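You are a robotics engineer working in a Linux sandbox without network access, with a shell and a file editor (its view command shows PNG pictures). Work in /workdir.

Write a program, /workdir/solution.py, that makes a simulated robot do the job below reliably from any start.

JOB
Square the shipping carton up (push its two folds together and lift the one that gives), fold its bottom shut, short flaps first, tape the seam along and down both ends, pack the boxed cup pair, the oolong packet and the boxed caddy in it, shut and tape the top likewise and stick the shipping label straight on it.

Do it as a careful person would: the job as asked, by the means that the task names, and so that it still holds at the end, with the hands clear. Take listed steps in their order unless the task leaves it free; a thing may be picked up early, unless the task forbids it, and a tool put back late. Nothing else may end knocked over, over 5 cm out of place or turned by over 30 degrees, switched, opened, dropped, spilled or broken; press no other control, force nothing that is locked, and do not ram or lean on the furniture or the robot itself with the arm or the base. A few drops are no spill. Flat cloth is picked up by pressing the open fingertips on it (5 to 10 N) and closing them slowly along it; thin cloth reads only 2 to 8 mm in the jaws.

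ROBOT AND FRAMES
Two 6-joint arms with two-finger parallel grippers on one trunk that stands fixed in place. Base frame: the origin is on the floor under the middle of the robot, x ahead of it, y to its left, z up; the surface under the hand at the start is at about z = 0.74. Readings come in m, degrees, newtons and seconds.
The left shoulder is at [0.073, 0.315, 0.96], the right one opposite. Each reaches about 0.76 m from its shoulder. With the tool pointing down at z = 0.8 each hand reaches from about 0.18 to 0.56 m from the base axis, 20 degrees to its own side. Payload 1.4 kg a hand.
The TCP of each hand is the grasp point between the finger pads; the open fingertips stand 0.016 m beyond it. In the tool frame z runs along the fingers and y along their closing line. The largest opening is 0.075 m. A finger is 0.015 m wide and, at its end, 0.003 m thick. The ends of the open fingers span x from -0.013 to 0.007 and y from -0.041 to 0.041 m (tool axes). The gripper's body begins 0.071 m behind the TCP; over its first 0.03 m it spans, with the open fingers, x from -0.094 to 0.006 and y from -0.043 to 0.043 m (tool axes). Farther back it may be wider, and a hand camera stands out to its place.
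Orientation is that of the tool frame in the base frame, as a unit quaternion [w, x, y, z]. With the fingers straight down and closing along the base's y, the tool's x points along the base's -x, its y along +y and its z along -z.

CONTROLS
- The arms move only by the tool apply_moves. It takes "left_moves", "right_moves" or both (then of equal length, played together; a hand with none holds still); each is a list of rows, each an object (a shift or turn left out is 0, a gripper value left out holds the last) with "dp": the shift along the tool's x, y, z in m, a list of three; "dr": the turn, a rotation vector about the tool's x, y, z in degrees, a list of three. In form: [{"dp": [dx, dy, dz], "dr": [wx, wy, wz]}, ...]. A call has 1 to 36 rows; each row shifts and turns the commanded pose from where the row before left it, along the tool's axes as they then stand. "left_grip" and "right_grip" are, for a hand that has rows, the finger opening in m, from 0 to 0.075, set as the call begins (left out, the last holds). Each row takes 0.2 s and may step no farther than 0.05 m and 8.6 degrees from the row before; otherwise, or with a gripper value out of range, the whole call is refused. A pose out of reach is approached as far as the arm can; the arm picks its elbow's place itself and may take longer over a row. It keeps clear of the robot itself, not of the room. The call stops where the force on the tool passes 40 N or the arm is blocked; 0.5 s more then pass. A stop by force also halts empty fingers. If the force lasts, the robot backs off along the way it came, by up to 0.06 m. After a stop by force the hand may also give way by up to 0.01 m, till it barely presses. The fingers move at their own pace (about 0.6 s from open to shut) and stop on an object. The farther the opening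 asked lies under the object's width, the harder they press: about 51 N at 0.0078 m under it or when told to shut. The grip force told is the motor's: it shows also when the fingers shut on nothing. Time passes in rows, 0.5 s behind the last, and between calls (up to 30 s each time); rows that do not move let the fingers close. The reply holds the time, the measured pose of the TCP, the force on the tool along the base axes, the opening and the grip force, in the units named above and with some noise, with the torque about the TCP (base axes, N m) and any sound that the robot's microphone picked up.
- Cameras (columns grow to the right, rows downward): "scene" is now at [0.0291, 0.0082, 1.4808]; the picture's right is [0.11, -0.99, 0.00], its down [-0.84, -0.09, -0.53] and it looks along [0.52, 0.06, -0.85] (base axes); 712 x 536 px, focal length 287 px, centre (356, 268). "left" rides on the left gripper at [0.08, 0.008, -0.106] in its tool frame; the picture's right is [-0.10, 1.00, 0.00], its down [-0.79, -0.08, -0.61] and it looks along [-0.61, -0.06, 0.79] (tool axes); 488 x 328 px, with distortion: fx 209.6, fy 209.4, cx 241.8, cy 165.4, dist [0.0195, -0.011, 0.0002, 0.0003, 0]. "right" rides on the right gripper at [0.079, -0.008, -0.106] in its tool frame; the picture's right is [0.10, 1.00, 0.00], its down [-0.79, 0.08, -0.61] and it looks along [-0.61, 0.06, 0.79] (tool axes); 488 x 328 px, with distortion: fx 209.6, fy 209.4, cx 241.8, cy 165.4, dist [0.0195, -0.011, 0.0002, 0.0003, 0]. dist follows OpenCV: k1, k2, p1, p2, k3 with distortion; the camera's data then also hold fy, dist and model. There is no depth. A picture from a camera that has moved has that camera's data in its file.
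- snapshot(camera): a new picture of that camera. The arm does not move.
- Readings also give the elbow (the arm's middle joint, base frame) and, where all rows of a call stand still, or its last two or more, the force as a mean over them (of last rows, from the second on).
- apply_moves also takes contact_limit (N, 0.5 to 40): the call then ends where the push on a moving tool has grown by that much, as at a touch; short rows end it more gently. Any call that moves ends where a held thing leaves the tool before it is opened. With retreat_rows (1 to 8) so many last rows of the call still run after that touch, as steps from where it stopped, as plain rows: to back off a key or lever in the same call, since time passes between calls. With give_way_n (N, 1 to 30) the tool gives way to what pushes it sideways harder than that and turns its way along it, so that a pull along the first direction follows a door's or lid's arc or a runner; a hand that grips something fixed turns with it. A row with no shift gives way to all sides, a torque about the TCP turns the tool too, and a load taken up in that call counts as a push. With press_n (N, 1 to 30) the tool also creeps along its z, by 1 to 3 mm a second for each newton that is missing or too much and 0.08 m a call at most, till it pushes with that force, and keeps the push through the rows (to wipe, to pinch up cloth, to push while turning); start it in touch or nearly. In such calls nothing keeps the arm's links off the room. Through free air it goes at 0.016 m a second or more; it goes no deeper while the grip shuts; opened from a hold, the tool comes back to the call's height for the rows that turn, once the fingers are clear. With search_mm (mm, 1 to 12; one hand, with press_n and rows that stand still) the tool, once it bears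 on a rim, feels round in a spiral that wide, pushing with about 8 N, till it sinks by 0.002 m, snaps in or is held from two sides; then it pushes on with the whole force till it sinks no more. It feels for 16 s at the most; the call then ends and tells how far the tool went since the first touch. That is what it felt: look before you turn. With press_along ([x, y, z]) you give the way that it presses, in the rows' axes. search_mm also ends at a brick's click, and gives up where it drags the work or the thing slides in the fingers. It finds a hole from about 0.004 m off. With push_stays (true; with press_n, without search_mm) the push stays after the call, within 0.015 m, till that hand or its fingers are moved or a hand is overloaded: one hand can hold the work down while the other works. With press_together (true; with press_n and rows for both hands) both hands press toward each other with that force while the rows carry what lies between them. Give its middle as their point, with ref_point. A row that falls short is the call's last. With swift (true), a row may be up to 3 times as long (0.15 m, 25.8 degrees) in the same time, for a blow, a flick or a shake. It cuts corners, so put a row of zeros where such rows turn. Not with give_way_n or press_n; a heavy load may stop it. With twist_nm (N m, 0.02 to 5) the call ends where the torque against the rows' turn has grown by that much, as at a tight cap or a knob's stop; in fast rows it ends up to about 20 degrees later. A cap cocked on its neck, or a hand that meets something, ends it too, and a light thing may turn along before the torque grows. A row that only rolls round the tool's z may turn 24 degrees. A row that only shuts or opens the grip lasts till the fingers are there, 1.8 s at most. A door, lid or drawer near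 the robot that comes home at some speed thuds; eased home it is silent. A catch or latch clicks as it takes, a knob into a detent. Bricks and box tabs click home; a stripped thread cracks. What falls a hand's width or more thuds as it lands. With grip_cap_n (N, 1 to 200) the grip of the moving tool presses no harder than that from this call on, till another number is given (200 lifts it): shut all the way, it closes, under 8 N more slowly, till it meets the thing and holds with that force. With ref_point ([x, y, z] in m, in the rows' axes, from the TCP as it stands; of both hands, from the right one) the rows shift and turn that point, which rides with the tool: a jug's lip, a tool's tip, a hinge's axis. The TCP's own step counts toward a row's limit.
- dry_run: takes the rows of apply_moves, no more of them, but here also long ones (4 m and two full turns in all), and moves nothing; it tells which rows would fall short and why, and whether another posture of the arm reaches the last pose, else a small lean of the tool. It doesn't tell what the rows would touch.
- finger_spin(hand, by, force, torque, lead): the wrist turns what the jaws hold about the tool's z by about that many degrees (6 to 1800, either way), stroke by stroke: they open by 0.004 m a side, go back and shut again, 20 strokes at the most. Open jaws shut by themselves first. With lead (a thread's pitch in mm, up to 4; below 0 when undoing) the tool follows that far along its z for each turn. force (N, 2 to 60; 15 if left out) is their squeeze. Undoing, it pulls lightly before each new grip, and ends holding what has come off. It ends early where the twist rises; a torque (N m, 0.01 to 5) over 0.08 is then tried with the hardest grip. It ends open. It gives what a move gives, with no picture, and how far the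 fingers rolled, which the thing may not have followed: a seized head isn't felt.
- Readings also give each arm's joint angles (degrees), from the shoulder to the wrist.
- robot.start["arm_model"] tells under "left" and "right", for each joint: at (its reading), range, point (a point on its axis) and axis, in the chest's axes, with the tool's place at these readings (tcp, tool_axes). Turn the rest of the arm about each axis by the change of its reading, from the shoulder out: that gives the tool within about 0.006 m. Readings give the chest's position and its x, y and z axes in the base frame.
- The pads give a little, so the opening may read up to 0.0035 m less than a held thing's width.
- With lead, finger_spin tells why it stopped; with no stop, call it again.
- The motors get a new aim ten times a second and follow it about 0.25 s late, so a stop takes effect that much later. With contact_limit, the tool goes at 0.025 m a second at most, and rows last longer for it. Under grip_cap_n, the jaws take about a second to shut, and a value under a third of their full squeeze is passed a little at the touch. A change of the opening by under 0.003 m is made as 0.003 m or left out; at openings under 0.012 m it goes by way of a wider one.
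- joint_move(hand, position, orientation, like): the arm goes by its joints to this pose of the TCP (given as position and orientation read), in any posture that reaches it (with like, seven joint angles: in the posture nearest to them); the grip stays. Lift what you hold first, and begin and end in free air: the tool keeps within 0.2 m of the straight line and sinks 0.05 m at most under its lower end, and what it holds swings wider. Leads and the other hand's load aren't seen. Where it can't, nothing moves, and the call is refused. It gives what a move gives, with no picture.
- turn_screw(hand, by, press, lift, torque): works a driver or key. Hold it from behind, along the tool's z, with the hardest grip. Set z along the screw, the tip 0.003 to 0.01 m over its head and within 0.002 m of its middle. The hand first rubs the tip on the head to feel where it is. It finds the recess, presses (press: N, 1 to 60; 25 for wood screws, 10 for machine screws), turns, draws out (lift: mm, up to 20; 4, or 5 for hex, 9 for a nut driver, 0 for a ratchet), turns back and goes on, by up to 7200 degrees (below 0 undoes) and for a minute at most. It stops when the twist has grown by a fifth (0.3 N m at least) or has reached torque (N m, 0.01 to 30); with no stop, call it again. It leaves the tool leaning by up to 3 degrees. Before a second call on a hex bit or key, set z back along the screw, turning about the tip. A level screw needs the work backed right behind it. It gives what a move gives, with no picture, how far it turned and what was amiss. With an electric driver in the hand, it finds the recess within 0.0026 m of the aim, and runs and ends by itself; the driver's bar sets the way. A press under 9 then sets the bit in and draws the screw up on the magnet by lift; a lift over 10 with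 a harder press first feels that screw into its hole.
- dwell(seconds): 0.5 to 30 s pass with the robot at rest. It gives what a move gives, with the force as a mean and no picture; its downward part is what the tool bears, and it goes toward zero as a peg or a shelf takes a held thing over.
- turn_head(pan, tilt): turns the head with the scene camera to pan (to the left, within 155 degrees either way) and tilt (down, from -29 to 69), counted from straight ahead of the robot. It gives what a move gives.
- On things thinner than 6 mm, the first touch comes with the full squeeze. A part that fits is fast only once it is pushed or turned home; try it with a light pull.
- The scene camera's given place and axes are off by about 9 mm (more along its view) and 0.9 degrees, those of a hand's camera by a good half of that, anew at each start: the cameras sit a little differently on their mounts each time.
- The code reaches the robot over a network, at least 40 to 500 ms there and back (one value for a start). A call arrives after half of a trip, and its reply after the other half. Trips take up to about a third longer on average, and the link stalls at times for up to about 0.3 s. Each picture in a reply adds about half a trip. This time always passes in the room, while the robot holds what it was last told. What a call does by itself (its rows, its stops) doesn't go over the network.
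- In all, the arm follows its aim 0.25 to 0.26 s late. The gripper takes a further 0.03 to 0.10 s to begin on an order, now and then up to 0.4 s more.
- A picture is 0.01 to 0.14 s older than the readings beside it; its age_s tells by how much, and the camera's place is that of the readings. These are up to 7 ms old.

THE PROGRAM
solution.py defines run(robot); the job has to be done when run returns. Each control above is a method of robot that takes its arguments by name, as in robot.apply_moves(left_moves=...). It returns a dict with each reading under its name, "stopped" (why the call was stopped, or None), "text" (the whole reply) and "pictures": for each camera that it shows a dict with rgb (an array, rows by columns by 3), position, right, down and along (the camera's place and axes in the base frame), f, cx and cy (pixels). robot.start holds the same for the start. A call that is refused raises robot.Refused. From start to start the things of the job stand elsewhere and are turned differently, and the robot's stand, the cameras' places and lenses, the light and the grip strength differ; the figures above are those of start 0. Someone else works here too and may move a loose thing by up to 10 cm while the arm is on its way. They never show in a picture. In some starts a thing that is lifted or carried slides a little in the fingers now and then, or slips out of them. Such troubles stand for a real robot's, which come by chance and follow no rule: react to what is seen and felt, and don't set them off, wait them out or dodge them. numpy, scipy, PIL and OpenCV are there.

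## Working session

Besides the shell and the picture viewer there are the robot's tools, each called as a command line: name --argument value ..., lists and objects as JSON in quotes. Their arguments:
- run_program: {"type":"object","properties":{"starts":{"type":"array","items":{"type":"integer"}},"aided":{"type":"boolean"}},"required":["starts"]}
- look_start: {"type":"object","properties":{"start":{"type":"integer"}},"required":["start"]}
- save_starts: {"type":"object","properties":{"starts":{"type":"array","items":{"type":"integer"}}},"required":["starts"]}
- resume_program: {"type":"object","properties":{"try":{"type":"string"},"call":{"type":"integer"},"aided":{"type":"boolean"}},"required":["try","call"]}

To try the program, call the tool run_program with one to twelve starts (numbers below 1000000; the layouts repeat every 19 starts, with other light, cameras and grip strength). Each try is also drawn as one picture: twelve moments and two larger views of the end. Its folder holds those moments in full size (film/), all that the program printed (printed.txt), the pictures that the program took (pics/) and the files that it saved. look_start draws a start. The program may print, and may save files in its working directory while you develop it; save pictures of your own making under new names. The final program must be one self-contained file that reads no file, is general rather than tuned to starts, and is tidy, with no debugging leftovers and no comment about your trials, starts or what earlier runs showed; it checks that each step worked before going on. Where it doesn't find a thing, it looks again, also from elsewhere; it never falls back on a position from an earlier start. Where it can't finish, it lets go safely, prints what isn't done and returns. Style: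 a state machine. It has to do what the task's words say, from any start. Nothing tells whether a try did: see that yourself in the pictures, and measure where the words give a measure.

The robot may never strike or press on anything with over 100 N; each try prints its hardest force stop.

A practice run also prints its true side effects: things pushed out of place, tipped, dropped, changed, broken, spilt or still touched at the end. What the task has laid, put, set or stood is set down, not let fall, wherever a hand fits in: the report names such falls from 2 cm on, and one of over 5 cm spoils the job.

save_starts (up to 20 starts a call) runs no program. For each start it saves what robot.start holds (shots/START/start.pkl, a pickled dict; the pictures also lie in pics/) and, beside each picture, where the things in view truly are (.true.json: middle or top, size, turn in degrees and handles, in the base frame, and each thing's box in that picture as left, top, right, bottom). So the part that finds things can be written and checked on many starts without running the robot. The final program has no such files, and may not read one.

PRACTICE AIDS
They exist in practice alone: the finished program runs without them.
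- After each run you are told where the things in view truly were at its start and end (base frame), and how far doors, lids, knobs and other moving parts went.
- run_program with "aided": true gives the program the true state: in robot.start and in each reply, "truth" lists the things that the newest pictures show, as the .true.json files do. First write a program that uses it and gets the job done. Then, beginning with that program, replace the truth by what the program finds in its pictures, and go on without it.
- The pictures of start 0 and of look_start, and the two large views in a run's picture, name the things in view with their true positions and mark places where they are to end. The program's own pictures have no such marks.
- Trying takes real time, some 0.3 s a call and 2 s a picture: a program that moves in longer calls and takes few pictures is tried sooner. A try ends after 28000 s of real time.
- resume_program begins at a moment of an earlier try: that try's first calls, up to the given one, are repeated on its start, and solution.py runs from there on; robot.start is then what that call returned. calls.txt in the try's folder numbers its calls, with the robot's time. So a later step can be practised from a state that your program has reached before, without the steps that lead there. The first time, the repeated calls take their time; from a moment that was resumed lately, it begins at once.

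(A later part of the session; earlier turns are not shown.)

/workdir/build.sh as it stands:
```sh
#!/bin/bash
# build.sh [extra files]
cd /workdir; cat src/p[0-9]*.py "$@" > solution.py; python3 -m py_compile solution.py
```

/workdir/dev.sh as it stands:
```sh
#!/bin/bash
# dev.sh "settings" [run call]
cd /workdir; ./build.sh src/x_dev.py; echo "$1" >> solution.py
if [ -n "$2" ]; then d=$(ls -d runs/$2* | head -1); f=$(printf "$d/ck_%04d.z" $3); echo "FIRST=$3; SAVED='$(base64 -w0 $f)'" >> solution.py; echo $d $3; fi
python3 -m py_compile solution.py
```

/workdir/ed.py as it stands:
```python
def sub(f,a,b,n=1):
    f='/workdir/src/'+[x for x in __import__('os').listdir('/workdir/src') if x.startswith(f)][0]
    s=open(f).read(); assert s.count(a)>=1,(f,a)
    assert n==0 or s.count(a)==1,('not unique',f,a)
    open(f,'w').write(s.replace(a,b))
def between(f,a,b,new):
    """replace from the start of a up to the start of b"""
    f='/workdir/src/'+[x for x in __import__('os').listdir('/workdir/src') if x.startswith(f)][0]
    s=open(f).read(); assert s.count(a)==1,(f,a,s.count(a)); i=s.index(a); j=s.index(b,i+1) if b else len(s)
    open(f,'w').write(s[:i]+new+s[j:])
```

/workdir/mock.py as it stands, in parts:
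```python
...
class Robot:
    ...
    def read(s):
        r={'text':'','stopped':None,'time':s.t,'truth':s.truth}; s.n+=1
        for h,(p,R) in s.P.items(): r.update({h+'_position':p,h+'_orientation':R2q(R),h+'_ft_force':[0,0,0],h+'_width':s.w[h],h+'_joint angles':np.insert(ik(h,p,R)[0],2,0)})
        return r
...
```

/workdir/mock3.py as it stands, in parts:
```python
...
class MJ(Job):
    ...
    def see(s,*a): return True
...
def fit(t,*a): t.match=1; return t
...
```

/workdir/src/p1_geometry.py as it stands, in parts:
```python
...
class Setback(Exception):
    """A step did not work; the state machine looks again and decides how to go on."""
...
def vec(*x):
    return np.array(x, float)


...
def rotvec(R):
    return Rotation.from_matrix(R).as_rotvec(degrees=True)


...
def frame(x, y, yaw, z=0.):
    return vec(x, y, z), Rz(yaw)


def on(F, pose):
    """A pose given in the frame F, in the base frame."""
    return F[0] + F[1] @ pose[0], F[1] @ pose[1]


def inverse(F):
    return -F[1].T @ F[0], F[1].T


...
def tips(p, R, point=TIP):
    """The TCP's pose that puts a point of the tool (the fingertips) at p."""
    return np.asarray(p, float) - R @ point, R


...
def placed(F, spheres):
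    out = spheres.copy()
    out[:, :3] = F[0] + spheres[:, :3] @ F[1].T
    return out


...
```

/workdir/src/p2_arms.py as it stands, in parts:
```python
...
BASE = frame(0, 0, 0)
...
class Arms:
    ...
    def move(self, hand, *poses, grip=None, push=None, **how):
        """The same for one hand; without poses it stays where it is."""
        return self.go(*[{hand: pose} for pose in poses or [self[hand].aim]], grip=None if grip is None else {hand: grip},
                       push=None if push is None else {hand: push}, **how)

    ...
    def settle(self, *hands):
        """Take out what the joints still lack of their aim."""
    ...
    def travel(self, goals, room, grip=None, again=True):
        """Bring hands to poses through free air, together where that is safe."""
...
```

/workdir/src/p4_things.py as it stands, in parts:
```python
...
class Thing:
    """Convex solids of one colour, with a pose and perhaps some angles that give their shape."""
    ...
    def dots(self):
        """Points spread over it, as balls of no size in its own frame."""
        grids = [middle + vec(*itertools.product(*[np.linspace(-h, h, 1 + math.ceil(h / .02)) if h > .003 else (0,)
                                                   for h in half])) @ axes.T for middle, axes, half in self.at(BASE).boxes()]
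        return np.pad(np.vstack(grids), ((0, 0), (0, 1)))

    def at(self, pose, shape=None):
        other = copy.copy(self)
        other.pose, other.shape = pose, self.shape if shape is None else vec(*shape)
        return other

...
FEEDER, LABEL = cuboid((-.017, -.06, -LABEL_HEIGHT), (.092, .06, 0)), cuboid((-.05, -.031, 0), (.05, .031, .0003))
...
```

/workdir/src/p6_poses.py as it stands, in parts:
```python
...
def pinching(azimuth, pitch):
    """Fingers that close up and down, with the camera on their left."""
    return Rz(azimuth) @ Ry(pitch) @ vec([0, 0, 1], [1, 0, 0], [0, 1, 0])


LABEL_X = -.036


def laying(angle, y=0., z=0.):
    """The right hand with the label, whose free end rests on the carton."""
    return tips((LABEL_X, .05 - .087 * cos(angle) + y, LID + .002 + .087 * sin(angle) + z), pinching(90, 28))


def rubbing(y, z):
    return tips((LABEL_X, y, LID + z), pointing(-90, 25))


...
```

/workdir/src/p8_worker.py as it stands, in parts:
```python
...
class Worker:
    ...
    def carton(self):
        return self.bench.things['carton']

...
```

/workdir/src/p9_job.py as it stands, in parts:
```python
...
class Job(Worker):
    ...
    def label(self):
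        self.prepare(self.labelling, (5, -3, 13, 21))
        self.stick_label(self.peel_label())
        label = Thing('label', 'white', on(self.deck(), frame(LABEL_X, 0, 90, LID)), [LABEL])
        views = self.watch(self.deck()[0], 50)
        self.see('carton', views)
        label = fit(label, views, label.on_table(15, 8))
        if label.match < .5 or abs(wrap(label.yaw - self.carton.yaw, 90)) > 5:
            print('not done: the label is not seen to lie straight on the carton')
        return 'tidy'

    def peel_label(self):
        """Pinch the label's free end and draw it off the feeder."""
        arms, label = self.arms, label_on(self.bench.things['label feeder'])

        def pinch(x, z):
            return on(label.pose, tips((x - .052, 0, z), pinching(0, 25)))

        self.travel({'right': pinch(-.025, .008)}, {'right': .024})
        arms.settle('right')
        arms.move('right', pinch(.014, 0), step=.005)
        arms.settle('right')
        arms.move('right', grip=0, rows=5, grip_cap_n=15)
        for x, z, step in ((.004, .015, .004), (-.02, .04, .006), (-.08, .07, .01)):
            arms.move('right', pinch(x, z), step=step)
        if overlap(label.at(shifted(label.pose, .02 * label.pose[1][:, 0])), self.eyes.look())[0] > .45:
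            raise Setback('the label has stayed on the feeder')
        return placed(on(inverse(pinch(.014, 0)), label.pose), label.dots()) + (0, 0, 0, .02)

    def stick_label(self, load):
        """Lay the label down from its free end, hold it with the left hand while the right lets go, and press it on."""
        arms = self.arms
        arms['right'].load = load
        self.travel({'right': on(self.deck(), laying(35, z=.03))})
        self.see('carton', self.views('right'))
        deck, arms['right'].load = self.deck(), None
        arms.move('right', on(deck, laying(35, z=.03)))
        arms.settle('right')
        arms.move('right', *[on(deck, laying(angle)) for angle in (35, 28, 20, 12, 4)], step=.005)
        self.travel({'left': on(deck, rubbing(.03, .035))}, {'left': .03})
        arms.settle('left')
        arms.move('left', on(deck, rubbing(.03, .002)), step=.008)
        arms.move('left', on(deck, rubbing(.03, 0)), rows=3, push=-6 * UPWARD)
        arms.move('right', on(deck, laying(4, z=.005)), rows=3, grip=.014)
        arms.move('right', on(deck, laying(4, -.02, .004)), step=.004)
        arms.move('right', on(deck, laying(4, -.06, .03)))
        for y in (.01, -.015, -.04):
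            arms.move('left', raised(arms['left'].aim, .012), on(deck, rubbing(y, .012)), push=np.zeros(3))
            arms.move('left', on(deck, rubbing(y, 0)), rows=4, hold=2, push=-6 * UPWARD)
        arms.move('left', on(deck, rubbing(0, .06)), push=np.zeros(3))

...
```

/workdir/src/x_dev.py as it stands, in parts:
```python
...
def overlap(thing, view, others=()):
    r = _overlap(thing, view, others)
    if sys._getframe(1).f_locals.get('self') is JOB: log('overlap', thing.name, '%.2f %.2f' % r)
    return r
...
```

```bash
cd /workdir && cat > tmp/e.py <<'EOF'
from ed import *
sub('p6','''LABEL_X = -.036
''','''LABEL_X = -.036
HANGING = inverse(tips((-.038, 0, 0), pinching(0, -10)))      # the pinched label in the tool's frame
''')
sub('p9','''        self.stick_label(self.peel_label())
''','''        self.peel_label()
        self.stick_label(self.aim_label())
''')
between('p9','''        return placed(on(inverse(pinch(.014, 0)), label.pose)''','''        self.travel({'left': on(deck, rubbing(.03, .035))}''','''
    def aim_label(self):
        """Hold the label over the carton.  Gives the deck frame, shifted and turned against the way it sits in the fingers."""
        arms, label = self.arms, Thing('label', 'white', HANGING, [LABEL])
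        arms['right'].load = placed(HANGING, label.dots()) + (0, 0, 0, .015)
        try:
            self.travel({'right': on(self.deck(), laying(35, z=.03))})
        finally:
            arms['right'].load = None
        arms.settle('right')
        views, label = self.views('right'), label.at(on(arms['right'].aim, HANGING))
        self.see('carton', views)
        if overlap(label, views[0])[0] < .3:
            raise Setback('the label is not in the fingers')
        found = fit(label, views[:1], vec(5, 6, 2, 3, 3, 5), reach=.015)
        off, skew = on(inverse(label.pose), found.pose) if found.match > .6 else BASE
        return on(self.deck(), on(frame(LABEL_X + off[1], 0, -rotvec(skew)[2]), frame(-LABEL_X, 0, 0)))

    def stick_label(self, aimed):
        """Lay the label down from its free end, hold it with the left hand while the right lets go, and press it on."""
        arms, deck = self.arms, self.deck()
        arms.move('right', on(aimed, laying(35, z=.03)))
        arms.settle('right')
        arms.move('right', *[on(aimed, laying(angle)) for angle in (35, 28, 20, 12, 4)], step=.005)
''')
sub('p9',"on(deck, laying(4, z=.005))","on(aimed, laying(4, z=.005))")
sub('p9',"arms.move('right', on(deck, laying(4, -.02, .004)), step=.004)","arms.move('right', on(aimed, laying(4, -.02, .004)), step=.004)")
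sub('p9',"arms.move('right', on(deck, laying(4, -.06, .03)))","arms.move('right', on(aimed, laying(4, -.06, .03)))")
EOF
cat ed.py; PYTHONPATH=. python3 tmp/e.py; sed -n '/def peel_label/,/def tidy/p' src/p9*; cat m.sh; ./build.sh; time ./m.sh 0 1 2 3 4 5 6 8 9 10 11 12 13 14 15 16 17 18 2>&1 | cut -c1-200 | tail -40
```

```text
def sub(f,a,b,n=1):
    f='/workdir/src/'+[x for x in __import__('os').listdir('/workdir/src') if x.startswith(f)][0]
    s=open(f).read(); assert s.count(a)>=1,(f,a)
    assert n==0 or s.count(a)==1,('not unique',f,a)
    open(f,'w').write(s.replace(a,b))
def between(f,a,b,new):
    """replace from the start of a up to the start of b"""
    f='/workdir/src/'+[x for x in __import__('os').listdir('/workdir/src') if x.startswith(f)][0]
    s=open(f).read(); assert s.count(a)==1,(f,a,s.count(a)); i=s.index(a); j=s.index(b,i+1) if b else len(s)
    open(f,'w').write(s[:i]+new+s[j:])
    def peel_label(self):
        """Pinch the label's free end and draw it off the feeder."""
        arms, label = self.arms, label_on(self.bench.things['label feeder'])

        def pinch(x, z):
            return on(label.pose, tips((x - .052, 0, z), pinching(0, 25)))

        self.travel({'right': pinch(-.025, .008)}, {'right': .024})
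        arms.settle('right')
        arms.move('right', pinch(.014, 0), step=.005)
        arms.settle('right')
        arms.move('right', grip=0, rows=5, grip_cap_n=15)
        for x, z, step in ((.004, .015, .004), (-.02, .04, .006), (-.08, .07, .01)):
            arms.move('right', pinch(x, z), step=step)
        if overlap(label.at(shifted(label.pose, .02 * label.pose[1][:, 0])), self.eyes.look())[0] > .45:
            raise Setback('the label has stayed on the feeder')

    def aim_label(self):
        """Hold the label over the carton.  Gives the deck frame, shifted and turned against the way it sits in the fingers."""
        arms, label = self.arms, Thing('label', 'white', HANGING, [LABEL])
        arms['right'].load = placed(HANGING, label.dots()) + (0, 0, 0, .015)
        try:
            self.travel({'right': on(self.deck(), laying(35, z=.03))})
        finally:
            arms['right'].load = None
        arms.settle('right')
        views, label = self.views('right'), label.at(on(arms['right'].aim, HANGING))
        self.see('carton', views)
        if overlap(label, views[0])[0] < .3:
            raise Setback('the label is not in the fingers')
        found = fit(label, views[:1], vec(5, 6, 2, 3, 3, 5), reach=.015)
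        off, skew = on(inverse(label.pose), found.pose) if found.match > .6 else BASE
        return on(self.deck(), on(frame(LABEL_X + off[1], 0, -rotvec(skew)[2]), frame(-LABEL_X, 0, 0)))

    def stick_label(self, aimed):
        """Lay the label down from its free end, hold it with the left hand while the right lets go, and press it on."""
        arms, deck = self.arms, self.deck()
        arms.move('right', on(aimed, laying(35, z=.03)))
        arms.settle('right')
        arms.move('right', *[on(aimed, laying(angle)) for angle in (35, 28, 20, 12, 4)], step=.005)
        self.travel({'left': on(deck, rubbing(.03, .035))}, {'left': .03})
        arms.settle('left')
        arms.move('left', on(deck, rubbing(.03, .002)), step=.008)
        arms.move('left', on(deck, rubbing(.03, 0)), rows=3, push=-6 * UPWARD)
        arms.move('right', on(aimed, laying(4, z=.005)), rows=3, grip=.014)
        arms.move('right', on(aimed, laying(4, -.02, .004)), step=.004)
        arms.move('right', on(aimed, laying(4, -.06, .03)))
        for y in (.01, -.015, -.04):
            arms.move('left', raised(arms['left'].aim, .012), on(deck, rubbing(y, .012)), push=np.zeros(3))
            arms.move('left', on(deck, rubbing(y, 0)), rows=4, hold=2, push=-6 * UPWARD)
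        arms.move('left', on(deck, rubbing(0, .06)), push=np.zeros(3))

    def tidy(self):
#!/bin/bash
cd /workdir; echo "$@" | tr ' ' '\n' | xargs -P2 -I{} sh -c 'OMP_NUM_THREADS=1 python3 mock3.py {} > tmp/m{}.txt 2>&1'; for k in "$@"; do cat tmp/m$k.txt | cut -c1-1000; done
0 wall 0.3 [gun 42,-44,-50] [ket] [air] > [air] sq(44,7,0)1.1 [air] <l(44,14,0)1.3 fo(44,6,0)1.3 > ta(44,-8,55)1.1 > <l(48,-3,10)1.3 <l(48,-2,10)1.2 [air] pa(36,13,-10)1.0 pa(36,13,-10)1.0 pa(36,13,-1
1 wall 0.2 [gun 38,-49,-57] [air] [ket] > sq(41,4,8)1.3 <l(39,11,8)1.3 fo(41,6,0)1.3 > ta(44,-14,55)1.1 > <l(50,-17,0)1.3 <l(51,-17,0)1.3 > pa(39,7,-10)0.3 [air] > pa(39,15,-10)1.0 pa(39,15,-10)0.4 pa
2 wall -0.1 [gun 38,-44,-57] [air] [ket] > [ket] [drag air]  [air] sq(42,9,8)1.0 > <l(39,12,0)1.3 fo(39,10,8)1.3 > ta(42,-8,55)1.1 > <l(47,-6,10)1.3 <l(47,0,10)1.3 > pa(42,7,-10)0.3 [air] > pa(39,12,-
3 wall -0.3 [gun 41,-38,-50] [air] [ket] > sq(39,10,0)0.5 <l(39,17,0)1.3 fo(38,10,8)1.3 > ta(41,-3,60)1.0 > <l(39,12,0)1.3 <l(39,15,0)1.3 pa(39,15,-10)1.0 pa(39,15,-10)0.7 pa(39,15,-10)0.3 [ddy] pa(39
4 wall 0.6 [gun 44,-41,-50] [ket] [air] > sq(47,9,0)0.8 > <l(48,13,0)1.3 fo(45,7,0)1.3 > ta(48,-9,55)1.1 > <l(54,-8,0)1.3 <l(56,-8,0)1.3 > pa(44,10,-10)0.4 pa(44,10,-10)0.3 [ket] pa(44,10,-10)0.7 pa(4
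5 wall -0.1 [gun 42,-42,-50] [air] [ket] > sq(45,10,0)1.3 <l(45,17,0)1.3 fo(45,6,0)1.3 > ta(45,-5,60)1.1 > <l(53,-9,0)1.3 <l(54,-9,0)1.3 > pa(41,10,-10)0.4 > pa(41,19,-10)1.0 pa(41,19,-10)0.3 [drag dd
6 wall -0.0 [gun 32,-57,-71] [ddy] [air] [ket] > [ket] sq(34,-6,0)0.9 <l(34,1,0)1.1 fo(34,1,0)1.3 > ta(36,-18,55)0.7 > <l(36,-6,0)1.3 <l(39,-5,0)1.3 [air] [ddy] [ket] > pa(38,7,-20)1.0 pa(38,7,-20)1.0
8 wall -0.0 [gun 41,-43,-50] [air] [ket] [ddy] > [ddy] [ket] sq(38,10,8)1.1 [ket] <l(36,17,8)1.3 fo(36,6,0)1.3 > ta(41,-6,55)1.1 > <l(36,6,0)1.3 [ket] <l(39,9,0)1.3 [ket] pa(38,12,-10)0.8 > pa(39,15,-
9 wall -0.4 [gun 35,-54,-64] [ddy] [ket] [air] > [air] sq(39,0,8)1.3 <l(38,7,8)1.3 fo(36,6,0)1.3 > ta(39,-14,55)1.1 > <l(45,-6,0)1.3 <l(44,-6,10)1.3 > pa(36,10,-10)0.6 > pa(34,13,-10)0.9 pa(34,13,-10)
10 wall 0.1 [gun 41,-46,-57] [ket] [air] > [air] sq(47,7,0)1.2 [air] <l(47,14,0)1.2 fo(47,6,0)1.3 > ta(45,-9,55)1.1 > <l(54,-9,0)1.3 <l(54,-14,0)1.3 pa(39,13,0)0.8 pa(39,13,0)0.8 pa(39,13,0)0.3 [ddy] 
11 wall 0.0 [gun 40,-47,-57] [ddy] [air] > [air] sq(39,7,8)1.0 [air] <l(38,14,8)1.2 fo(39,7,0)1.3 > ta(41,-9,50)1.1 > <l(39,3,0)1.3 [air] <l(41,6,0)1.3 pa(41,12,-10)1.0 pa(41,12,-10)0.3 [ket] pa(41,12
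12 wall -0.7 [gun 35,-58,-71] [ddy] [ket] [drag air]  [air] > [air] [ket] sq(34,0,0)1.0 [air] <l(34,7,0)1.2 fo(34,6,0)1.3 > ta(36,-18,55)0.4 > <l(34,-8,0)1.3 <l(36,-6,10)1.2 [air] [ddy] [ket] > pa(34,
13 wall 0.0 [gun 37,-49,-57] [air] [ddy] [drag ket]  [ket] > [ket] sq(33,1,0)0.8 [ddy] <l(33,8,0)1.3 fo(34,6,0)1.3 > ta(39,-12,55)1.1 > <l(34,0,0)1.3 <l(39,1,10)1.3 [ddy] pa(36,9,-10)1.0 pa(36,9,-10)0
14 wall -0.0 [gun 41,-37,-50] [air] [ket] > sq(38,10,8)0.4 <l(36,17,8)1.3 fo(39,10,8)1.2 > ta(41,-2,60)1.0 > <l(36,12,0)1.3 <l(38,15,10)1.3 pa(38,15,0)0.4 pa(38,15,0)0.3 pa(38,15,0)0.3 [ddy] > pa(38,1
15 wall 0.4 [gun 44,-38,-57] [air] [ket] sq(41,10,12)0.4 [ket] <l(39,18,12)1.3 fo(41,10,8)1.3 [gun 44,-36,-50] > ta(41,1,60)1.0 > <l(39,13,0)1.3 [ket] <l(41,16,0)1.3 pa(41,15,-10)1.0 pa(41,15,-10)1.0 
16 wall -0.1 [gun 39,-47,-50] [ddy] [ket] [air] > [air] sq(33,3,0)0.6 [ket] <l(33,10,0)1.3 fo(34,0,0)1.3 > ta(39,-12,50)1.0 > <l(34,1,0)1.3 <l(38,12,0)1.3 [ket] > pa(36,10,-10)0.4 [air] pa(36,10,-10)1
17 wall -0.1 [gun 40,-46,-57] [ddy] [air] [ket] > [ket] [drag air]  [air] sq(39,9,8)1.1 [ket] [drag air]  [air] <l(38,16,8)1.0 fo(41,7,0)1.3 > ta(41,-8,55)1.1 > <l(41,4,0)1.3 <l(42,4,10)1.3 pa(39,9,-2
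18 wall -0.0 [gun 38,-47,-57] [air] [ddy] > [ddy] sq(38,9,8)1.1 <l(36,16,8)1.0 fo(38,10,8)1.3 > ta(39,-11,55)1.0 > <l(38,3,0)1.3 <l(39,6,0)1.3 > pa(41,7,-10)0.3 [air] > pa(41,12,-10)1.0 pa(41,12,-10)0
real	5m27.174s
user	10m27.958s
sys	0m0.933s
```

```bash
cd /workdir && for k in 0 1 2 3 4 5 6 8 9 10 11 12 13 14 15 16 17 18; do echo $k $(cat tmp/m$k.txt | tr '\n' ' ' | rev | cut -c1-130 | rev); done; grep -n "label" mock3.py | head; ./dev.sh "MAX_SETBACKS=5"
```

```text
0
1
2
3
4
5
6
8
9
10
11
12
13
14
15
16
17
18
104:    old=J.eyes.robot; J.eyes.robot=R(); v=_look(J.eyes); J.eyes.robot=old; a=J.bench.find_table(v); J.bench.find_clutter(v); J.bench.fixed[0]=box(frame(*J.bench.things['label feeder'].pose[0][:2],a),(.1,-2,0),(.3,2,2)); J.log.append('wall %.1f'%a)
bash: rev: command not found
bash: rev: command not found
bash: rev: command not found
bash: rev: command not found
bash: rev: command not found
bash: rev: command not found
bash: rev: command not found
bash: rev: command not found
bash: rev: command not found
bash: rev: command not found
bash: rev: command not found
bash: rev: command not found
bash: rev: command not found
bash: rev: command not found
bash: rev: command not found
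bash: rev: command not found
bash: rev: command not found
bash: rev: command not found
bash: rev: command not found
bash: rev: command not found
bash: rev: command not found
bash: rev: command not found
bash: rev: command not found
bash: rev: command not found
bash: rev: command not found
bash: rev: command not found
bash: rev: command not found
bash: rev: command not found
bash: rev: command not found
bash: rev: command not found
bash: rev: command not found
bash: rev: command not found
bash: rev: command not found
bash: rev: command not found
bash: rev: command not found
bash: rev: command not found
```

```bash
cd /workdir && python3 -c "
for k in [*range(7),*range(8,19)]: print(k,open('tmp/m%d.txt'%k).read().replace('\n',' ')[-110:])"
```

```text
0 (42,12,8)1.3 > ta(44,-8,55)1.1 > la(44,-6,5)1.3 FAIL list index out of range label/aim_label | 497 calls 28s  
1 2,12,8)1.3 > ta(44,-14,50)1.1 > la(41,-11,5)1.3 FAIL list index out of range label/aim_label | 500 calls 32s  
2 (42,12,8)1.3 > ta(42,-9,55)1.1 > la(42,-8,5)1.3 FAIL list index out of range label/aim_label | 539 calls 33s  
3 o(41,13,8)1.2 > ta(41,-3,55)0.9 > la(39,4,5)1.3 FAIL list index out of range label/aim_label | 458 calls 31s  
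4 (47,10,8)1.3 > ta(48,-9,55)1.1 > la(48,-2,5)1.3 FAIL list index out of range label/aim_label | 494 calls 28s  
5 (44,12,8)1.3 > ta(45,-5,55)1.1 > la(45,-2,5)1.3 FAIL list index out of range label/aim_label | 492 calls 28s  
6 1,12,8)1.1 > ta(38,-18,45)1.0 > la(34,-12,5)1.3 FAIL list index out of range label/aim_label | 522 calls 75s  
8 (39,15,8)1.0 > ta(41,-6,55)1.0 > la(41,-3,5)1.3 FAIL list index out of range label/aim_label | 535 calls 26s  
9 o(44,6,0)1.3 > ta(39,-9,45)1.1 > la(39,-9,5)1.3 FAIL list index out of range label/aim_label | 495 calls 30s  
10 (42,12,8)1.3 > ta(45,-5,55)1.1 > la(45,-5,5)1.3 FAIL list index out of range label/aim_label | 484 calls 26s  
11 42,12,8)1.3 > ta(41,-12,45)1.1 > la(41,-2,5)1.3 FAIL list index out of range label/aim_label | 497 calls 23s  
12 1.3 FAIL list index out of range label/aim_label | 560 calls 85s square/take/r/body:-11 square/put/r/body:-10 
13 5)1.3 FAIL list index out of range label/aim_label | 505 calls 30s square/take/r/body:-2 square/put/r/body:-2 
14 fo(41,6,8)1.1 > ta(41,-3,50)1.1 > la(41,3,5)1.3 FAIL list index out of range label/aim_label | 470 calls 32s  
15 o(42,13,8)1.3 > ta(42,-3,55)1.1 > la(42,3,5)1.3 FAIL list index out of range label/aim_label | 476 calls 31s  
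16 5)1.3 FAIL list index out of range label/aim_label | 536 calls 33s square/take/r/body:-2 square/put/r/body:-2 
17 42,12,8)1.3 > ta(41,-11,55)1.0 > la(41,-8,5)1.3 FAIL list index out of range label/aim_label | 530 calls 22s  
18 42,13,8)1.3 > ta(39,-12,50)1.0 > la(39,-5,5)1.3 FAIL list index out of range label/aim_label | 509 calls 28s  
```

run_program --starts '[40,41,44,46,49,50,51,52,53,54,55,56]' --aided true

```text
start 40: the program ran to its end; ended at 1549 s after 926 calls; force stops 0; side effects: none; picture: runs/084_start40/film.png
truly, at the start (base frame, m): shipping carton middle [0.451, 0.109, 0.742], turned -90.0 degrees; boxed cup pair middle [0.312, 0.384, 0.759], turned -35.0 degrees; shipping carton inside top [0.408, 0.109, 0.813], turned -90.0 degrees; oolong packet middle [0.453, 0.318, 0.757], turned 132.0 degrees; boxed caddy middle [0.554, 0.417, 0.76], turned -129.0 degrees; shipping label middle [0.628, -0.335, 0.815], turned -90.0 degrees; shipping carton back bottom flap middle [0.366, -0.03, 0.751], turned to 0.0 degrees (shut 90.0, open 0.0); shipping carton front bottom flap middle [0.367, 0.109, 0.742], turned to 0.0 degrees (shut 90.0, open 0.0); shipping carton back wall middle [0.45, -0.031, 0.751], turned to 178.0 degrees (shut 90.0, open 0.0); shipping carton left bottom flap middle [0.371, 0.14, 0.748], turned to 0.0 degrees (shut 90.0, open 0.0); infuser basket middle [0.335, 0.6, 0.758], turned 90.0 degrees; millstone lid middle [0.345, 0.51, 0.752], turned 90.0 degrees; crank handle middle [0.335, 0.679, 0.77], turned 90.0 degrees; shipping carton left wall middle [0.451, 0.139, 0.748], turned to 2.0 degrees (shut 90.0, open 0.0); shipping carton back top flap middle [0.534, -0.031, 0.751], turned to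 0.0 degrees (shut 90.0, open 0.0); millstone bowl middle [0.475, 0.524, 0.771], turned -30.0 degrees
truly, at the end (base frame, m): shipping carton middle [0.482, -0.001, 0.79], turned -85.0 degrees; shipping label middle [0.375, -0.012, 0.84], turned 6.0 degrees; tasting cup middle [0.24, -0.5, 0.754], turned 90.0 degrees; tasting cup middle [0.32, -0.5, 0.754], turned 90.0 degrees; millstone lid middle [0.345, 0.51, 0.752], turned 90.0 degrees; tasting cup middle [0.24, -0.58, 0.754], turned 90.0 degrees; tasting cup middle [0.32, -0.58, 0.754], turned 90.0 degrees; tasting cup middle [0.4, -0.5, 0.754], turned 90.0 degrees; infuser basket middle [0.335, 0.6, 0.758], turned 90.0 degrees; tasting cup middle [0.4, -0.58, 0.754], turned 90.0 degrees; red tape gun middle [0.436, -0.296, 0.769], turned -3.0 degrees; millstone bowl middle [0.475, 0.524, 0.771], turned -30.0 degrees; little teapot middle [0.489, -0.544, 0.765], turned -82.0 degrees; shipping carton left wall middle [0.401, 0.094, 0.79], turned to 90.0 degrees (shut 90.0, open 0.0); shipping carton right wall middle [0.42, -0.109, 0.79], turned to 90.0 degrees (shut 90.0, open 0.0); parts holder middle [0.335, 0.725, 0.757], turned -90.0 degrees
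truly, parts that move: shipping carton back bottom flap turns from 90 (shut) to 0 (open) degrees: 0 at the start, 0 to 90.3 on the way, 90 at the end; shipping carton front bottom flap turns from 90 (shut) to 0 (open) degrees: 0 at the start, 0 to 90.3 on the way, 90 at the end; shipping carton back wall turns from 90 (shut) to 0 (open) degrees: 178 at the start, 45 to 178 on the way, 90 at the end; shipping carton left bottom flap turns from 90 (shut) to 0 (open) degrees: 0 at the start, 0 to 106 on the way, 89.7 at the end; shipping carton left wall turns from 90 (shut) to 0 (open) degrees: 2 at the start, 2 to 135 on the way, 90 at the end; shipping carton back top flap turns from 90 (shut) to 0 (open) degrees: 0 at the start, 0 to 90.4 on the way, 90.2 at the end; shipping carton left top flap turns from 90 (shut) to 0 (open) degrees: 0 at the start, 0 to 101.3 on the way, 89.8 at the end; shipping carton front top flap turns from 90 (shut) to 0 (open) degrees: 0 at the start, -3.7 to 90.3 on the way, 90.1 at the end
squaring the carton: what the left hand held has slipped out
the carton is packed, taped and labelled

start 41: the program ran to its end; ended at 1635 s after 860 calls; force stops 0; side effects: none; picture: runs/084_start41/film.png
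truly, at the start (base frame, m): shipping carton middle [0.331, 0.196, 0.742], turned -63.0 degrees; boxed cup pair middle [0.276, 0.435, 0.759], turned -117.0 degrees; shipping carton inside top [0.294, 0.177, 0.813], turned -63.0 degrees; oolong packet middle [0.476, 0.343, 0.757], turned 88.0 degrees; boxed caddy middle [0.454, 0.524, 0.76], turned -99.0 degrees; shipping label middle [0.583, -0.2, 0.815], turned -94.0 degrees; shipping carton back bottom flap middle [0.319, 0.033, 0.751], turned to 0.0 degrees (shut 90.0, open 0.0); shipping carton front bottom flap middle [0.256, 0.158, 0.742], turned to 0.0 degrees (shut 90.0, open 0.0); shipping carton back wall middle [0.394, 0.071, 0.751], turned to 178.0 degrees (shut 90.0, open 0.0); shipping carton left bottom flap middle [0.246, 0.187, 0.748], turned to 0.0 degrees (shut 90.0, open 0.0); shipping carton left wall middle [0.318, 0.223, 0.748], turned to 2.0 degrees (shut 90.0, open 0.0); shipping carton back top flap middle [0.469, 0.108, 0.751], turned to 0.0 degrees (shut 90.0, open 0.0); red tape gun middle [0.379, -0.154, 0.769], turned -2.0 degrees; shipping carton front top flap middle [0.406, 0.233, 0.742], turned to 0.0 degrees (shut 90.0, open 0.0); shipping carton left top flap middle [0.389, 0.258, 0.748], turned to 0.0 degrees (shut 90.0, open 0.0); millstone lid middle [0.295, 0.61, 0.752], turned 90.0 degrees
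truly, at the end (base frame, m): shipping carton middle [0.478, 0.06, 0.79], turned -85.0 degrees; shipping label middle [0.365, 0.047, 0.84], turned 5.0 degrees; tasting cup middle [0.19, -0.4, 0.754], turned 90.0 degrees; tasting cup middle [0.19, -0.48, 0.754], turned 90.0 degrees; tasting cup middle [0.27, -0.4, 0.754], turned 90.0 degrees; tasting cup middle [0.27, -0.48, 0.754], turned 90.0 degrees; tasting cup middle [0.35, -0.4, 0.754], turned 90.0 degrees; tasting cup middle [0.35, -0.48, 0.754], turned 90.0 degrees; millstone lid middle [0.295, 0.61, 0.752], turned 90.0 degrees; little teapot middle [0.439, -0.444, 0.765], turned -82.0 degrees; shipping carton left wall middle [0.397, 0.155, 0.79], turned to 90.0 degrees (shut 90.0, open 0.0); shipping carton left top flap middle [0.4, 0.119, 0.834], turned to 89.8 degrees (shut 90.0, open 0.0); millstone bowl middle [0.425, 0.624, 0.771], turned -30.0 degrees; infuser basket middle [0.285, 0.7, 0.758], turned 90.0 degrees; little teapot lid middle [0.445, -0.56, 0.754], turned 90.0 degrees; lined presentation box middle [0.28, -0.7, 0.759], turned -90.0 degrees
truly, parts that move: shipping carton back bottom flap turns from 90 (shut) to 0 (open) degrees: 0 at the start, -0.1 to 90.3 on the way, 90 at the end; shipping carton front bottom flap turns from 90 (shut) to 0 (open) degrees: 0 at the start, 0 to 90.4 on the way, 90 at the end; shipping carton back wall turns from 90 (shut) to 0 (open) degrees: 178 at the start, 45 to 178 on the way, 90 at the end; shipping carton left bottom flap turns from 90 (shut) to 0 (open) degrees: 0 at the start, 0 to 105.4 on the way, 89.7 at the end; shipping carton left wall turns from 90 (shut) to 0 (open) degrees: 2 at the start, 2 to 135 on the way, 90 at the end; shipping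 carton back top flap turns from 90 (shut) to 0 (open) degrees: 0 at the start, -0.1 to 90.3 on the way, 90.1 at the end; shipping carton front top flap turns from 90 (shut) to 0 (open) degrees: 0 at the start, -4 to 90.3 on the way, 90.1 at the end; shipping carton left top flap turns from 90 (shut) to 0 (open) degrees: 0 at the start, 0 to 101.4 on the way, 89.8 at the end
labelling: the label has stayed on the feeder
the carton is packed, taped and labelled

start 44: the program ran to its end; ended at 1900 s after 910 calls; force stops 0; side effects: none; picture: runs/084_start44/film.png
truly, at the start (base frame, m): shipping carton middle [0.329, -0.032, 0.742], turned -94.0 degrees; boxed cup pair middle [0.3, 0.202, 0.759], turned -160.0 degrees; shipping carton inside top [0.287, -0.029, 0.813], turned -94.0 degrees; oolong packet middle [0.421, 0.125, 0.757], turned 171.0 degrees; boxed caddy middle [0.463, 0.236, 0.76], turned 9.0 degrees; shipping label middle [0.581, -0.43, 0.815], turned -91.0 degrees; shipping carton back wall middle [0.318, -0.172, 0.751], turned to 178.0 degrees (shut 90.0, open 0.0); shipping carton back top flap middle [0.402, -0.178, 0.751], turned to 0.0 degrees (shut 90.0, open 0.0); shipping carton back bottom flap middle [0.235, -0.165, 0.751], turned to 0.0 degrees (shut 90.0, open 0.0); shipping carton front top flap middle [0.413, -0.039, 0.742], turned to 0.0 degrees (shut 90.0, open 0.0); shipping carton left wall middle [0.332, -0.002, 0.748], turned to 2.0 degrees (shut 90.0, open 0.0); shipping carton left top flap middle [0.411, -0.009, 0.748], turned to 0.0 degrees (shut 90.0, open 0.0); shipping carton front bottom flap middle [0.246, -0.026, 0.742], turned to 0.0 degrees (shut 90.0, open 0.0); carton leaflet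 middle [0.587, -0.035, 0.886], turned -92.0 degrees; shipping carton left bottom flap middle [0.252, 0.004, 0.748], turned to 0.0 degrees (shut 90.0, open 0.0); red tape gun middle [0.379, -0.406, 0.769], turned 2.0 degrees
truly, at the end (base frame, m): shipping carton middle [0.428, -0.12, 0.79], turned -86.0 degrees; shipping label middle [0.318, -0.123, 0.842], turned 4.0 degrees; millstone lid middle [0.295, 0.41, 0.752], turned 90.0 degrees; infuser basket middle [0.285, 0.5, 0.758], turned 90.0 degrees; crank handle middle [0.285, 0.579, 0.77], turned 90.0 degrees; red tape gun middle [0.38, -0.405, 0.769], turned 3.0 degrees; millstone bowl middle [0.425, 0.424, 0.771], turned -30.0 degrees; tasting cup middle [0.19, -0.6, 0.754], turned 90.0 degrees; shipping carton right top flap middle [0.361, -0.191, 0.834], turned to 89.5 degrees (shut 90.0, open 0.0); shipping carton right wall middle [0.363, -0.227, 0.79], turned to 90.0 degrees (shut 90.0, open 0.0); tasting cup middle [0.27, -0.6, 0.754], turned 90.0 degrees; shipping carton back top flap middle [0.32, -0.128, 0.84], turned to 87.6 degrees (shut 90.0, open 0.0); parts holder middle [0.285, 0.625, 0.757], turned -90.0 degrees; tasting cup middle [0.35, -0.6, 0.754], turned 90.0 degrees; shipping carton back wall middle [0.284, -0.131, 0.79], turned to 90.0 degrees (shut 90.0, open 0.0); tasting cup middle [0.19, -0.68, 0.754], turned 90.0 degrees
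truly, parts that move: shipping carton back wall turns from 90 (shut) to 0 (open) degrees: 178 at the start, 45 to 178 on the way, 90 at the end; shipping carton back top flap turns from 90 (shut) to 0 (open) degrees: 0 at the start, 0 to 90.3 on the way, 87.6 at the end; shipping carton back bottom flap turns from 90 (shut) to 0 (open) degrees: 0 at the start, 0 to 90.3 on the way, 90 at the end; shipping carton front top flap turns from 90 (shut) to 0 (open) degrees: 0 at the start, -5.8 to 90.3 on the way, 87.4 at the end; shipping carton left wall turns from 90 (shut) to 0 (open) degrees: 2 at the start, 2 to 135 on the way, 90 at the end; shipping carton left top flap turns from 90 (shut) to 0 (open) degrees: 0 at the start, 0 to 101.3 on the way, 89.5 at the end; shipping carton front bottom flap turns from 90 (shut) to 0 (open) degrees: 0 at the start, 0 to 90.3 on the way, 90 at the end; shipping carton left bottom flap turns from 90 (shut) to 0 (open) degrees: 0 at the start, 0 to 106.3 on the way, 89.7 at the end
squaring the carton: the carton is not square
packing: the boxed caddy is not in the hand
the carton is packed, taped and labelled

start 46: the program ran to its end; ended at 2061 s after 1099 calls; force stops 0; side effects: none; picture: runs/084_start46/film.png
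truly, at the start (base frame, m): shipping carton middle [0.331, 0.105, 0.742], turned -65.0 degrees; boxed cup pair middle [0.346, 0.405, 0.759], turned -32.0 degrees; shipping carton inside top [0.293, 0.087, 0.813], turned -65.0 degrees; oolong packet middle [0.367, 0.287, 0.757], turned 94.0 degrees; boxed caddy middle [0.265, 0.3, 0.76], turned 158.0 degrees; shipping label middle [0.578, -0.268, 0.815], turned -88.0 degrees; shipping carton back bottom flap middle [0.315, -0.057, 0.751], turned to 0.0 degrees (shut 90.0, open 0.0); shipping carton front bottom flap middle [0.255, 0.07, 0.742], turned to 0.0 degrees (shut 90.0, open 0.0); shipping carton left bottom flap middle [0.246, 0.098, 0.748], turned to 0.0 degrees (shut 90.0, open 0.0); shipping carton back wall middle [0.39, -0.021, 0.751], turned to 178.0 degrees (shut 90.0, open 0.0); shipping carton left wall middle [0.318, 0.133, 0.748], turned to 2.0 degrees (shut 90.0, open 0.0); shipping carton back top flap middle [0.466, 0.015, 0.751], turned to 0.0 degrees (shut 90.0, open 0.0); shipping carton front top flap middle [0.406, 0.141, 0.742], turned to 0.0 degrees (shut 90.0, open 0.0); shipping carton left top flap middle [0.39, 0.167, 0.748], turned to 0.0 degrees (shut 90.0, open 0.0); red tape gun middle [0.379, -0.24, 0.769], turned 0.0 degrees; carton leaflet middle [0.586, 0.202, 0.886], turned -86.0 degrees
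truly, at the end (base frame, m): shipping carton middle [0.48, -0.024, 0.79], turned -85.0 degrees; shipping label middle [0.37, -0.027, 0.84], turned 6.0 degrees; tasting cup middle [0.19, -0.45, 0.754], turned 90.0 degrees; tasting cup middle [0.27, -0.45, 0.754], turned 90.0 degrees; tasting cup middle [0.19, -0.53, 0.754], turned 90.0 degrees; tasting cup middle [0.27, -0.53, 0.754], turned 90.0 degrees; tasting cup middle [0.35, -0.45, 0.754], turned 90.0 degrees; tasting cup middle [0.35, -0.53, 0.754], turned 90.0 degrees; millstone lid middle [0.295, 0.56, 0.752], turned 90.0 degrees; little teapot middle [0.439, -0.493, 0.765], turned -82.0 degrees; red tape gun middle [0.384, -0.237, 0.769], turned -2.0 degrees; millstone bowl middle [0.425, 0.574, 0.771], turned -30.0 degrees; little teapot lid middle [0.445, -0.61, 0.754], turned 90.0 degrees; shipping carton right wall middle [0.417, -0.131, 0.79], turned to 90.1 degrees (shut 90.0, open 0.0); shipping carton right top flap middle [0.415, -0.096, 0.834], turned to 89.8 degrees (shut 90.0, open 0.0); lined presentation box middle [0.28, -0.75, 0.759], turned -90.0 degrees
truly, parts that move: shipping carton back bottom flap turns from 90 (shut) to 0 (open) degrees: 0 at the start, 0 to 90.3 on the way, 90 at the end; shipping carton front bottom flap turns from 90 (shut) to 0 (open) degrees: 0 at the start, 0 to 90.3 on the way, 90 at the end; shipping carton left bottom flap turns from 90 (shut) to 0 (open) degrees: 0 at the start, 0 to 105.5 on the way, 89.7 at the end; shipping carton back wall turns from 90 (shut) to 0 (open) degrees: 178 at the start, 45 to 178 on the way, 89.9 at the end; shipping carton left wall turns from 90 (shut) to 0 (open) degrees: 2 at the start, 2 to 135 on the way, 90.1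 at the end; shipping carton back top flap turns from 90 (shut) to 0 (open) degrees: 0 at the start, 0 to 90.3 on the way, 90.1 at the end; shipping carton front top flap turns from 90 (shut) to 0 (open) degrees: 0 at the start, -4.1 to 90.3 on the way, 90.1 at the end; shipping carton left top flap turns from 90 (shut) to 0 (open) degrees: 0 at the start, 0 to 101.4 on the way, 89.8 at the end
taping the bottom: tape is missing on the left end
taping the bottom: tape is missing on the left end
taping the top: tape is missing on the left end
the carton is packed, taped and labelled

start 49: the program ran to its end; ended at 1562 s after 781 calls; force stops 0; side effects: none; picture: runs/084_start49/film.png
truly, at the start (base frame, m): shipping carton middle [0.373, 0.114, 0.742], turned -89.0 degrees; boxed cup pair middle [0.375, 0.378, 0.759], turned 131.0 degrees; shipping carton inside top [0.331, 0.113, 0.813], turned -89.0 degrees; oolong packet middle [0.57, 0.375, 0.757], turned -46.0 degrees; boxed caddy middle [0.366, 0.268, 0.76], turned -126.0 degrees; shipping label middle [0.583, -0.34, 0.815], turned -87.0 degrees; shipping carton back bottom flap middle [0.293, -0.028, 0.751], turned to 0.0 degrees (shut 90.0, open 0.0); shipping carton back wall middle [0.376, -0.026, 0.751], turned to 178.0 degrees (shut 90.0, open 0.0); shipping carton front bottom flap middle [0.29, 0.112, 0.742], turned to 0.0 degrees (shut 90.0, open 0.0); shipping carton left bottom flap middle [0.293, 0.142, 0.748], turned to 0.0 degrees (shut 90.0, open 0.0); shipping carton back top flap middle [0.46, -0.024, 0.751], turned to 0.0 degrees (shut 90.0, open 0.0); millstone lid middle [0.295, 0.51, 0.752], turned 90.0 degrees; shipping carton left wall middle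 [0.373, 0.144, 0.748], turned to 2.0 degrees (shut 90.0, open 0.0); millstone bowl middle [0.425, 0.524, 0.771], turned -30.0 degrees; red tape gun middle [0.378, -0.23, 0.769], turned 1.0 degrees; shipping carton front top flap middle [0.457, 0.116, 0.742], turned to 0.0 degrees (shut 90.0, open 0.0)
truly, at the end (base frame, m): shipping carton middle [0.475, -0.01, 0.79], turned -85.0 degrees; shipping label middle [0.366, -0.012, 0.84], turned 5.0 degrees; tasting cup middle [0.19, -0.5, 0.754], turned 90.0 degrees; tasting cup middle [0.27, -0.5, 0.754], turned 90.0 degrees; millstone lid middle [0.295, 0.51, 0.752], turned 90.0 degrees; tasting cup middle [0.35, -0.5, 0.754], turned 90.0 degrees; tasting cup middle [0.19, -0.58, 0.754], turned 90.0 degrees; tasting cup middle [0.27, -0.58, 0.754], turned 90.0 degrees; infuser basket middle [0.285, 0.6, 0.758], turned 90.0 degrees; millstone bowl middle [0.425, 0.524, 0.771], turned -30.0 degrees; tasting cup middle [0.35, -0.58, 0.754], turned 90.0 degrees; red tape gun middle [0.378, -0.229, 0.769], turned 0.0 degrees; little teapot middle [0.439, -0.544, 0.765], turned -82.0 degrees; shipping carton right wall middle [0.412, -0.118, 0.79], turned to 90.0 degrees (shut 90.0, open 0.0); shipping carton right top flap middle [0.409, -0.082, 0.834], turned to 89.8 degrees (shut 90.0, open 0.0); parts holder middle [0.285, 0.725, 0.757], turned -90.0 degrees
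truly, parts that move: shipping carton back bottom flap turns from 90 (shut) to 0 (open) degrees: 0 at the start, -0.2 to 90.3 on the way, 90 at the end; shipping carton back wall turns from 90 (shut) to 0 (open) degrees: 178 at the start, 45 to 178 on the way, 90 at the end; shipping carton front bottom flap turns from 90 (shut) to 0 (open) degrees: 0 at the start, 0 to 90.4 on the way, 90 at the end; shipping carton left bottom flap turns from 90 (shut) to 0 (open) degrees: 0 at the start, 0 to 106 on the way, 89.7 at the end; shipping carton back top flap turns from 90 (shut) to 0 (open) degrees: 0 at the start, 0 to 90.4 on the way, 90.1 at the end; shipping carton left wall turns from 90 (shut) to 0 (open) degrees: 2 at the start, 2 to 135 on the way, 90 at the end; shipping carton front top flap turns from 90 (shut) to 0 (open) degrees: 0 at the start, -3.4 to 90.3 on the way, 90.1 at the end; shipping carton left top flap turns from 90 (shut) to 0 (open) degrees: 0 at the start, 0 to 101.3 on the way, 89.8 at the end
the carton is packed, taped and labelled

start 50: the program ran to its end; ended at 1788 s after 970 calls; force stops 0; side effects: gs pot was pushed out of place; picture: runs/084_start50/film.png
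truly, at the start (base frame, m): shipping carton middle [0.335, -0.025, 0.742], turned -90.0 degrees; boxed cup pair middle [0.235, 0.18, 0.759], turned -90.0 degrees; shipping carton inside top [0.293, -0.025, 0.813], turned -90.0 degrees; oolong packet middle [0.317, 0.211, 0.757], turned 65.0 degrees; boxed caddy middle [0.458, 0.201, 0.76], turned -139.0 degrees; shipping label middle [0.528, -0.435, 0.815], turned -90.0 degrees; shipping carton left wall middle [0.335, 0.005, 0.748], turned to 2.0 degrees (shut 90.0, open 0.0); shipping carton back wall middle [0.335, -0.165, 0.751], turned to 178.0 degrees (shut 90.0, open 0.0); shipping carton left bottom flap middle [0.255, 0.005, 0.748], turned to 0.0 degrees (shut 90.0, open 0.0); shipping carton back bottom flap middle [0.251, -0.165, 0.751], turned to 0.0 degrees (shut 90.0, open 0.0); shipping carton left top flap middle [0.415, 0.005, 0.748], turned to 0.0 degrees (shut 90.0, open 0.0); shipping carton back top flap middle [0.419, -0.165, 0.751], turned to 0.0 degrees (shut 90.0, open 0.0); shipping carton front bottom flap middle [0.251, -0.025, 0.742], turned to 0.0 degrees (shut 90.0, open 0.0); shipping carton front top flap middle [0.419, -0.025, 0.742], turned to 0.0 degrees (shut 90.0, open 0.0); carton leaflet middle [0.575, -0.045, 0.886], turned -90.0 degrees; red tape gun middle [0.329, -0.39, 0.769], turned 0.0 degrees
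truly, at the end (base frame, m): shipping carton middle [0.424, -0.132, 0.79], turned -88.0 degrees; shipping label middle [0.309, -0.137, 0.84], turned 2.0 degrees; millstone lid middle [0.245, 0.41, 0.752], turned 90.0 degrees; infuser basket middle [0.235, 0.5, 0.758], turned 90.0 degrees; red tape gun middle [0.336, -0.39, 0.769], turned -2.0 degrees; crank handle middle [0.235, 0.579, 0.77], turned 90.0 degrees; millstone bowl middle [0.375, 0.424, 0.771], turned -30.0 degrees; shipping carton right top flap middle [0.353, -0.204, 0.834], turned to 89.8 degrees (shut 90.0, open 0.0); shipping carton right wall middle [0.356, -0.24, 0.79], turned to 87.5 degrees (shut 90.0, open 0.0); tasting cup middle [0.22, -0.6, 0.754], turned 90.0 degrees; tasting cup middle [0.14, -0.6, 0.754], turned 90.0 degrees; shipping carton back top flap middle [0.316, -0.142, 0.838], turned to 90.1 degrees (shut 90.0, open 0.0); tasting cup middle [0.3, -0.6, 0.754], turned 90.0 degrees; parts holder middle [0.235, 0.625, 0.757], turned -90.0 degrees; shipping carton back wall middle [0.28, -0.144, 0.79], turned to 92.5 degrees (shut 90.0, open 0.0); brewer base middle [0.365, 0.605, 0.749], turned -90.0 degrees
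truly, parts that move: shipping carton left wall turns from 90 (shut) to 0 (open) degrees: 2 at the start, 2 to 135 on the way, 87.5 at the end; shipping carton back wall turns from 90 (shut) to 0 (open) degrees: 178 at the start, 45 to 178 on the way, 92.5 at the end; shipping carton left bottom flap turns from 90 (shut) to 0 (open) degrees: 0 at the start, 0 to 106.8 on the way, 89.7 at the end; shipping carton back bottom flap turns from 90 (shut) to 0 (open) degrees: 0 at the start, -0.8 to 90.3 on the way, 90 at the end; shipping carton left top flap turns from 90 (shut) to 0 (open) degrees: 0 at the start, 0 to 101.3 on the way, 89.8 at the end; shipping carton back top flap turns from 90 (shut) to 0 (open) degrees: 0 at the start, 0 to 90.3 on the way, 90.1 at the end; shipping carton front bottom flap turns from 90 (shut) to 0 (open) degrees: 0 at the start, 0 to 90.3 on the way, 90 at the end; shipping carton front top flap turns from 90 (shut) to 0 (open) degrees: 0 at the start, -3.1 to 90.3 on the way, 90.1 at the end
squaring the carton: there is no room to set the boxed cup pair down
squaring the carton: the carton has not opened
taping the top: there is no room for this work
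the carton is packed, taped and labelled

start 51: the program ran to its end; ended at 1518 s after 823 calls; force stops 0; side effects: none; picture: runs/084_start51/film.png
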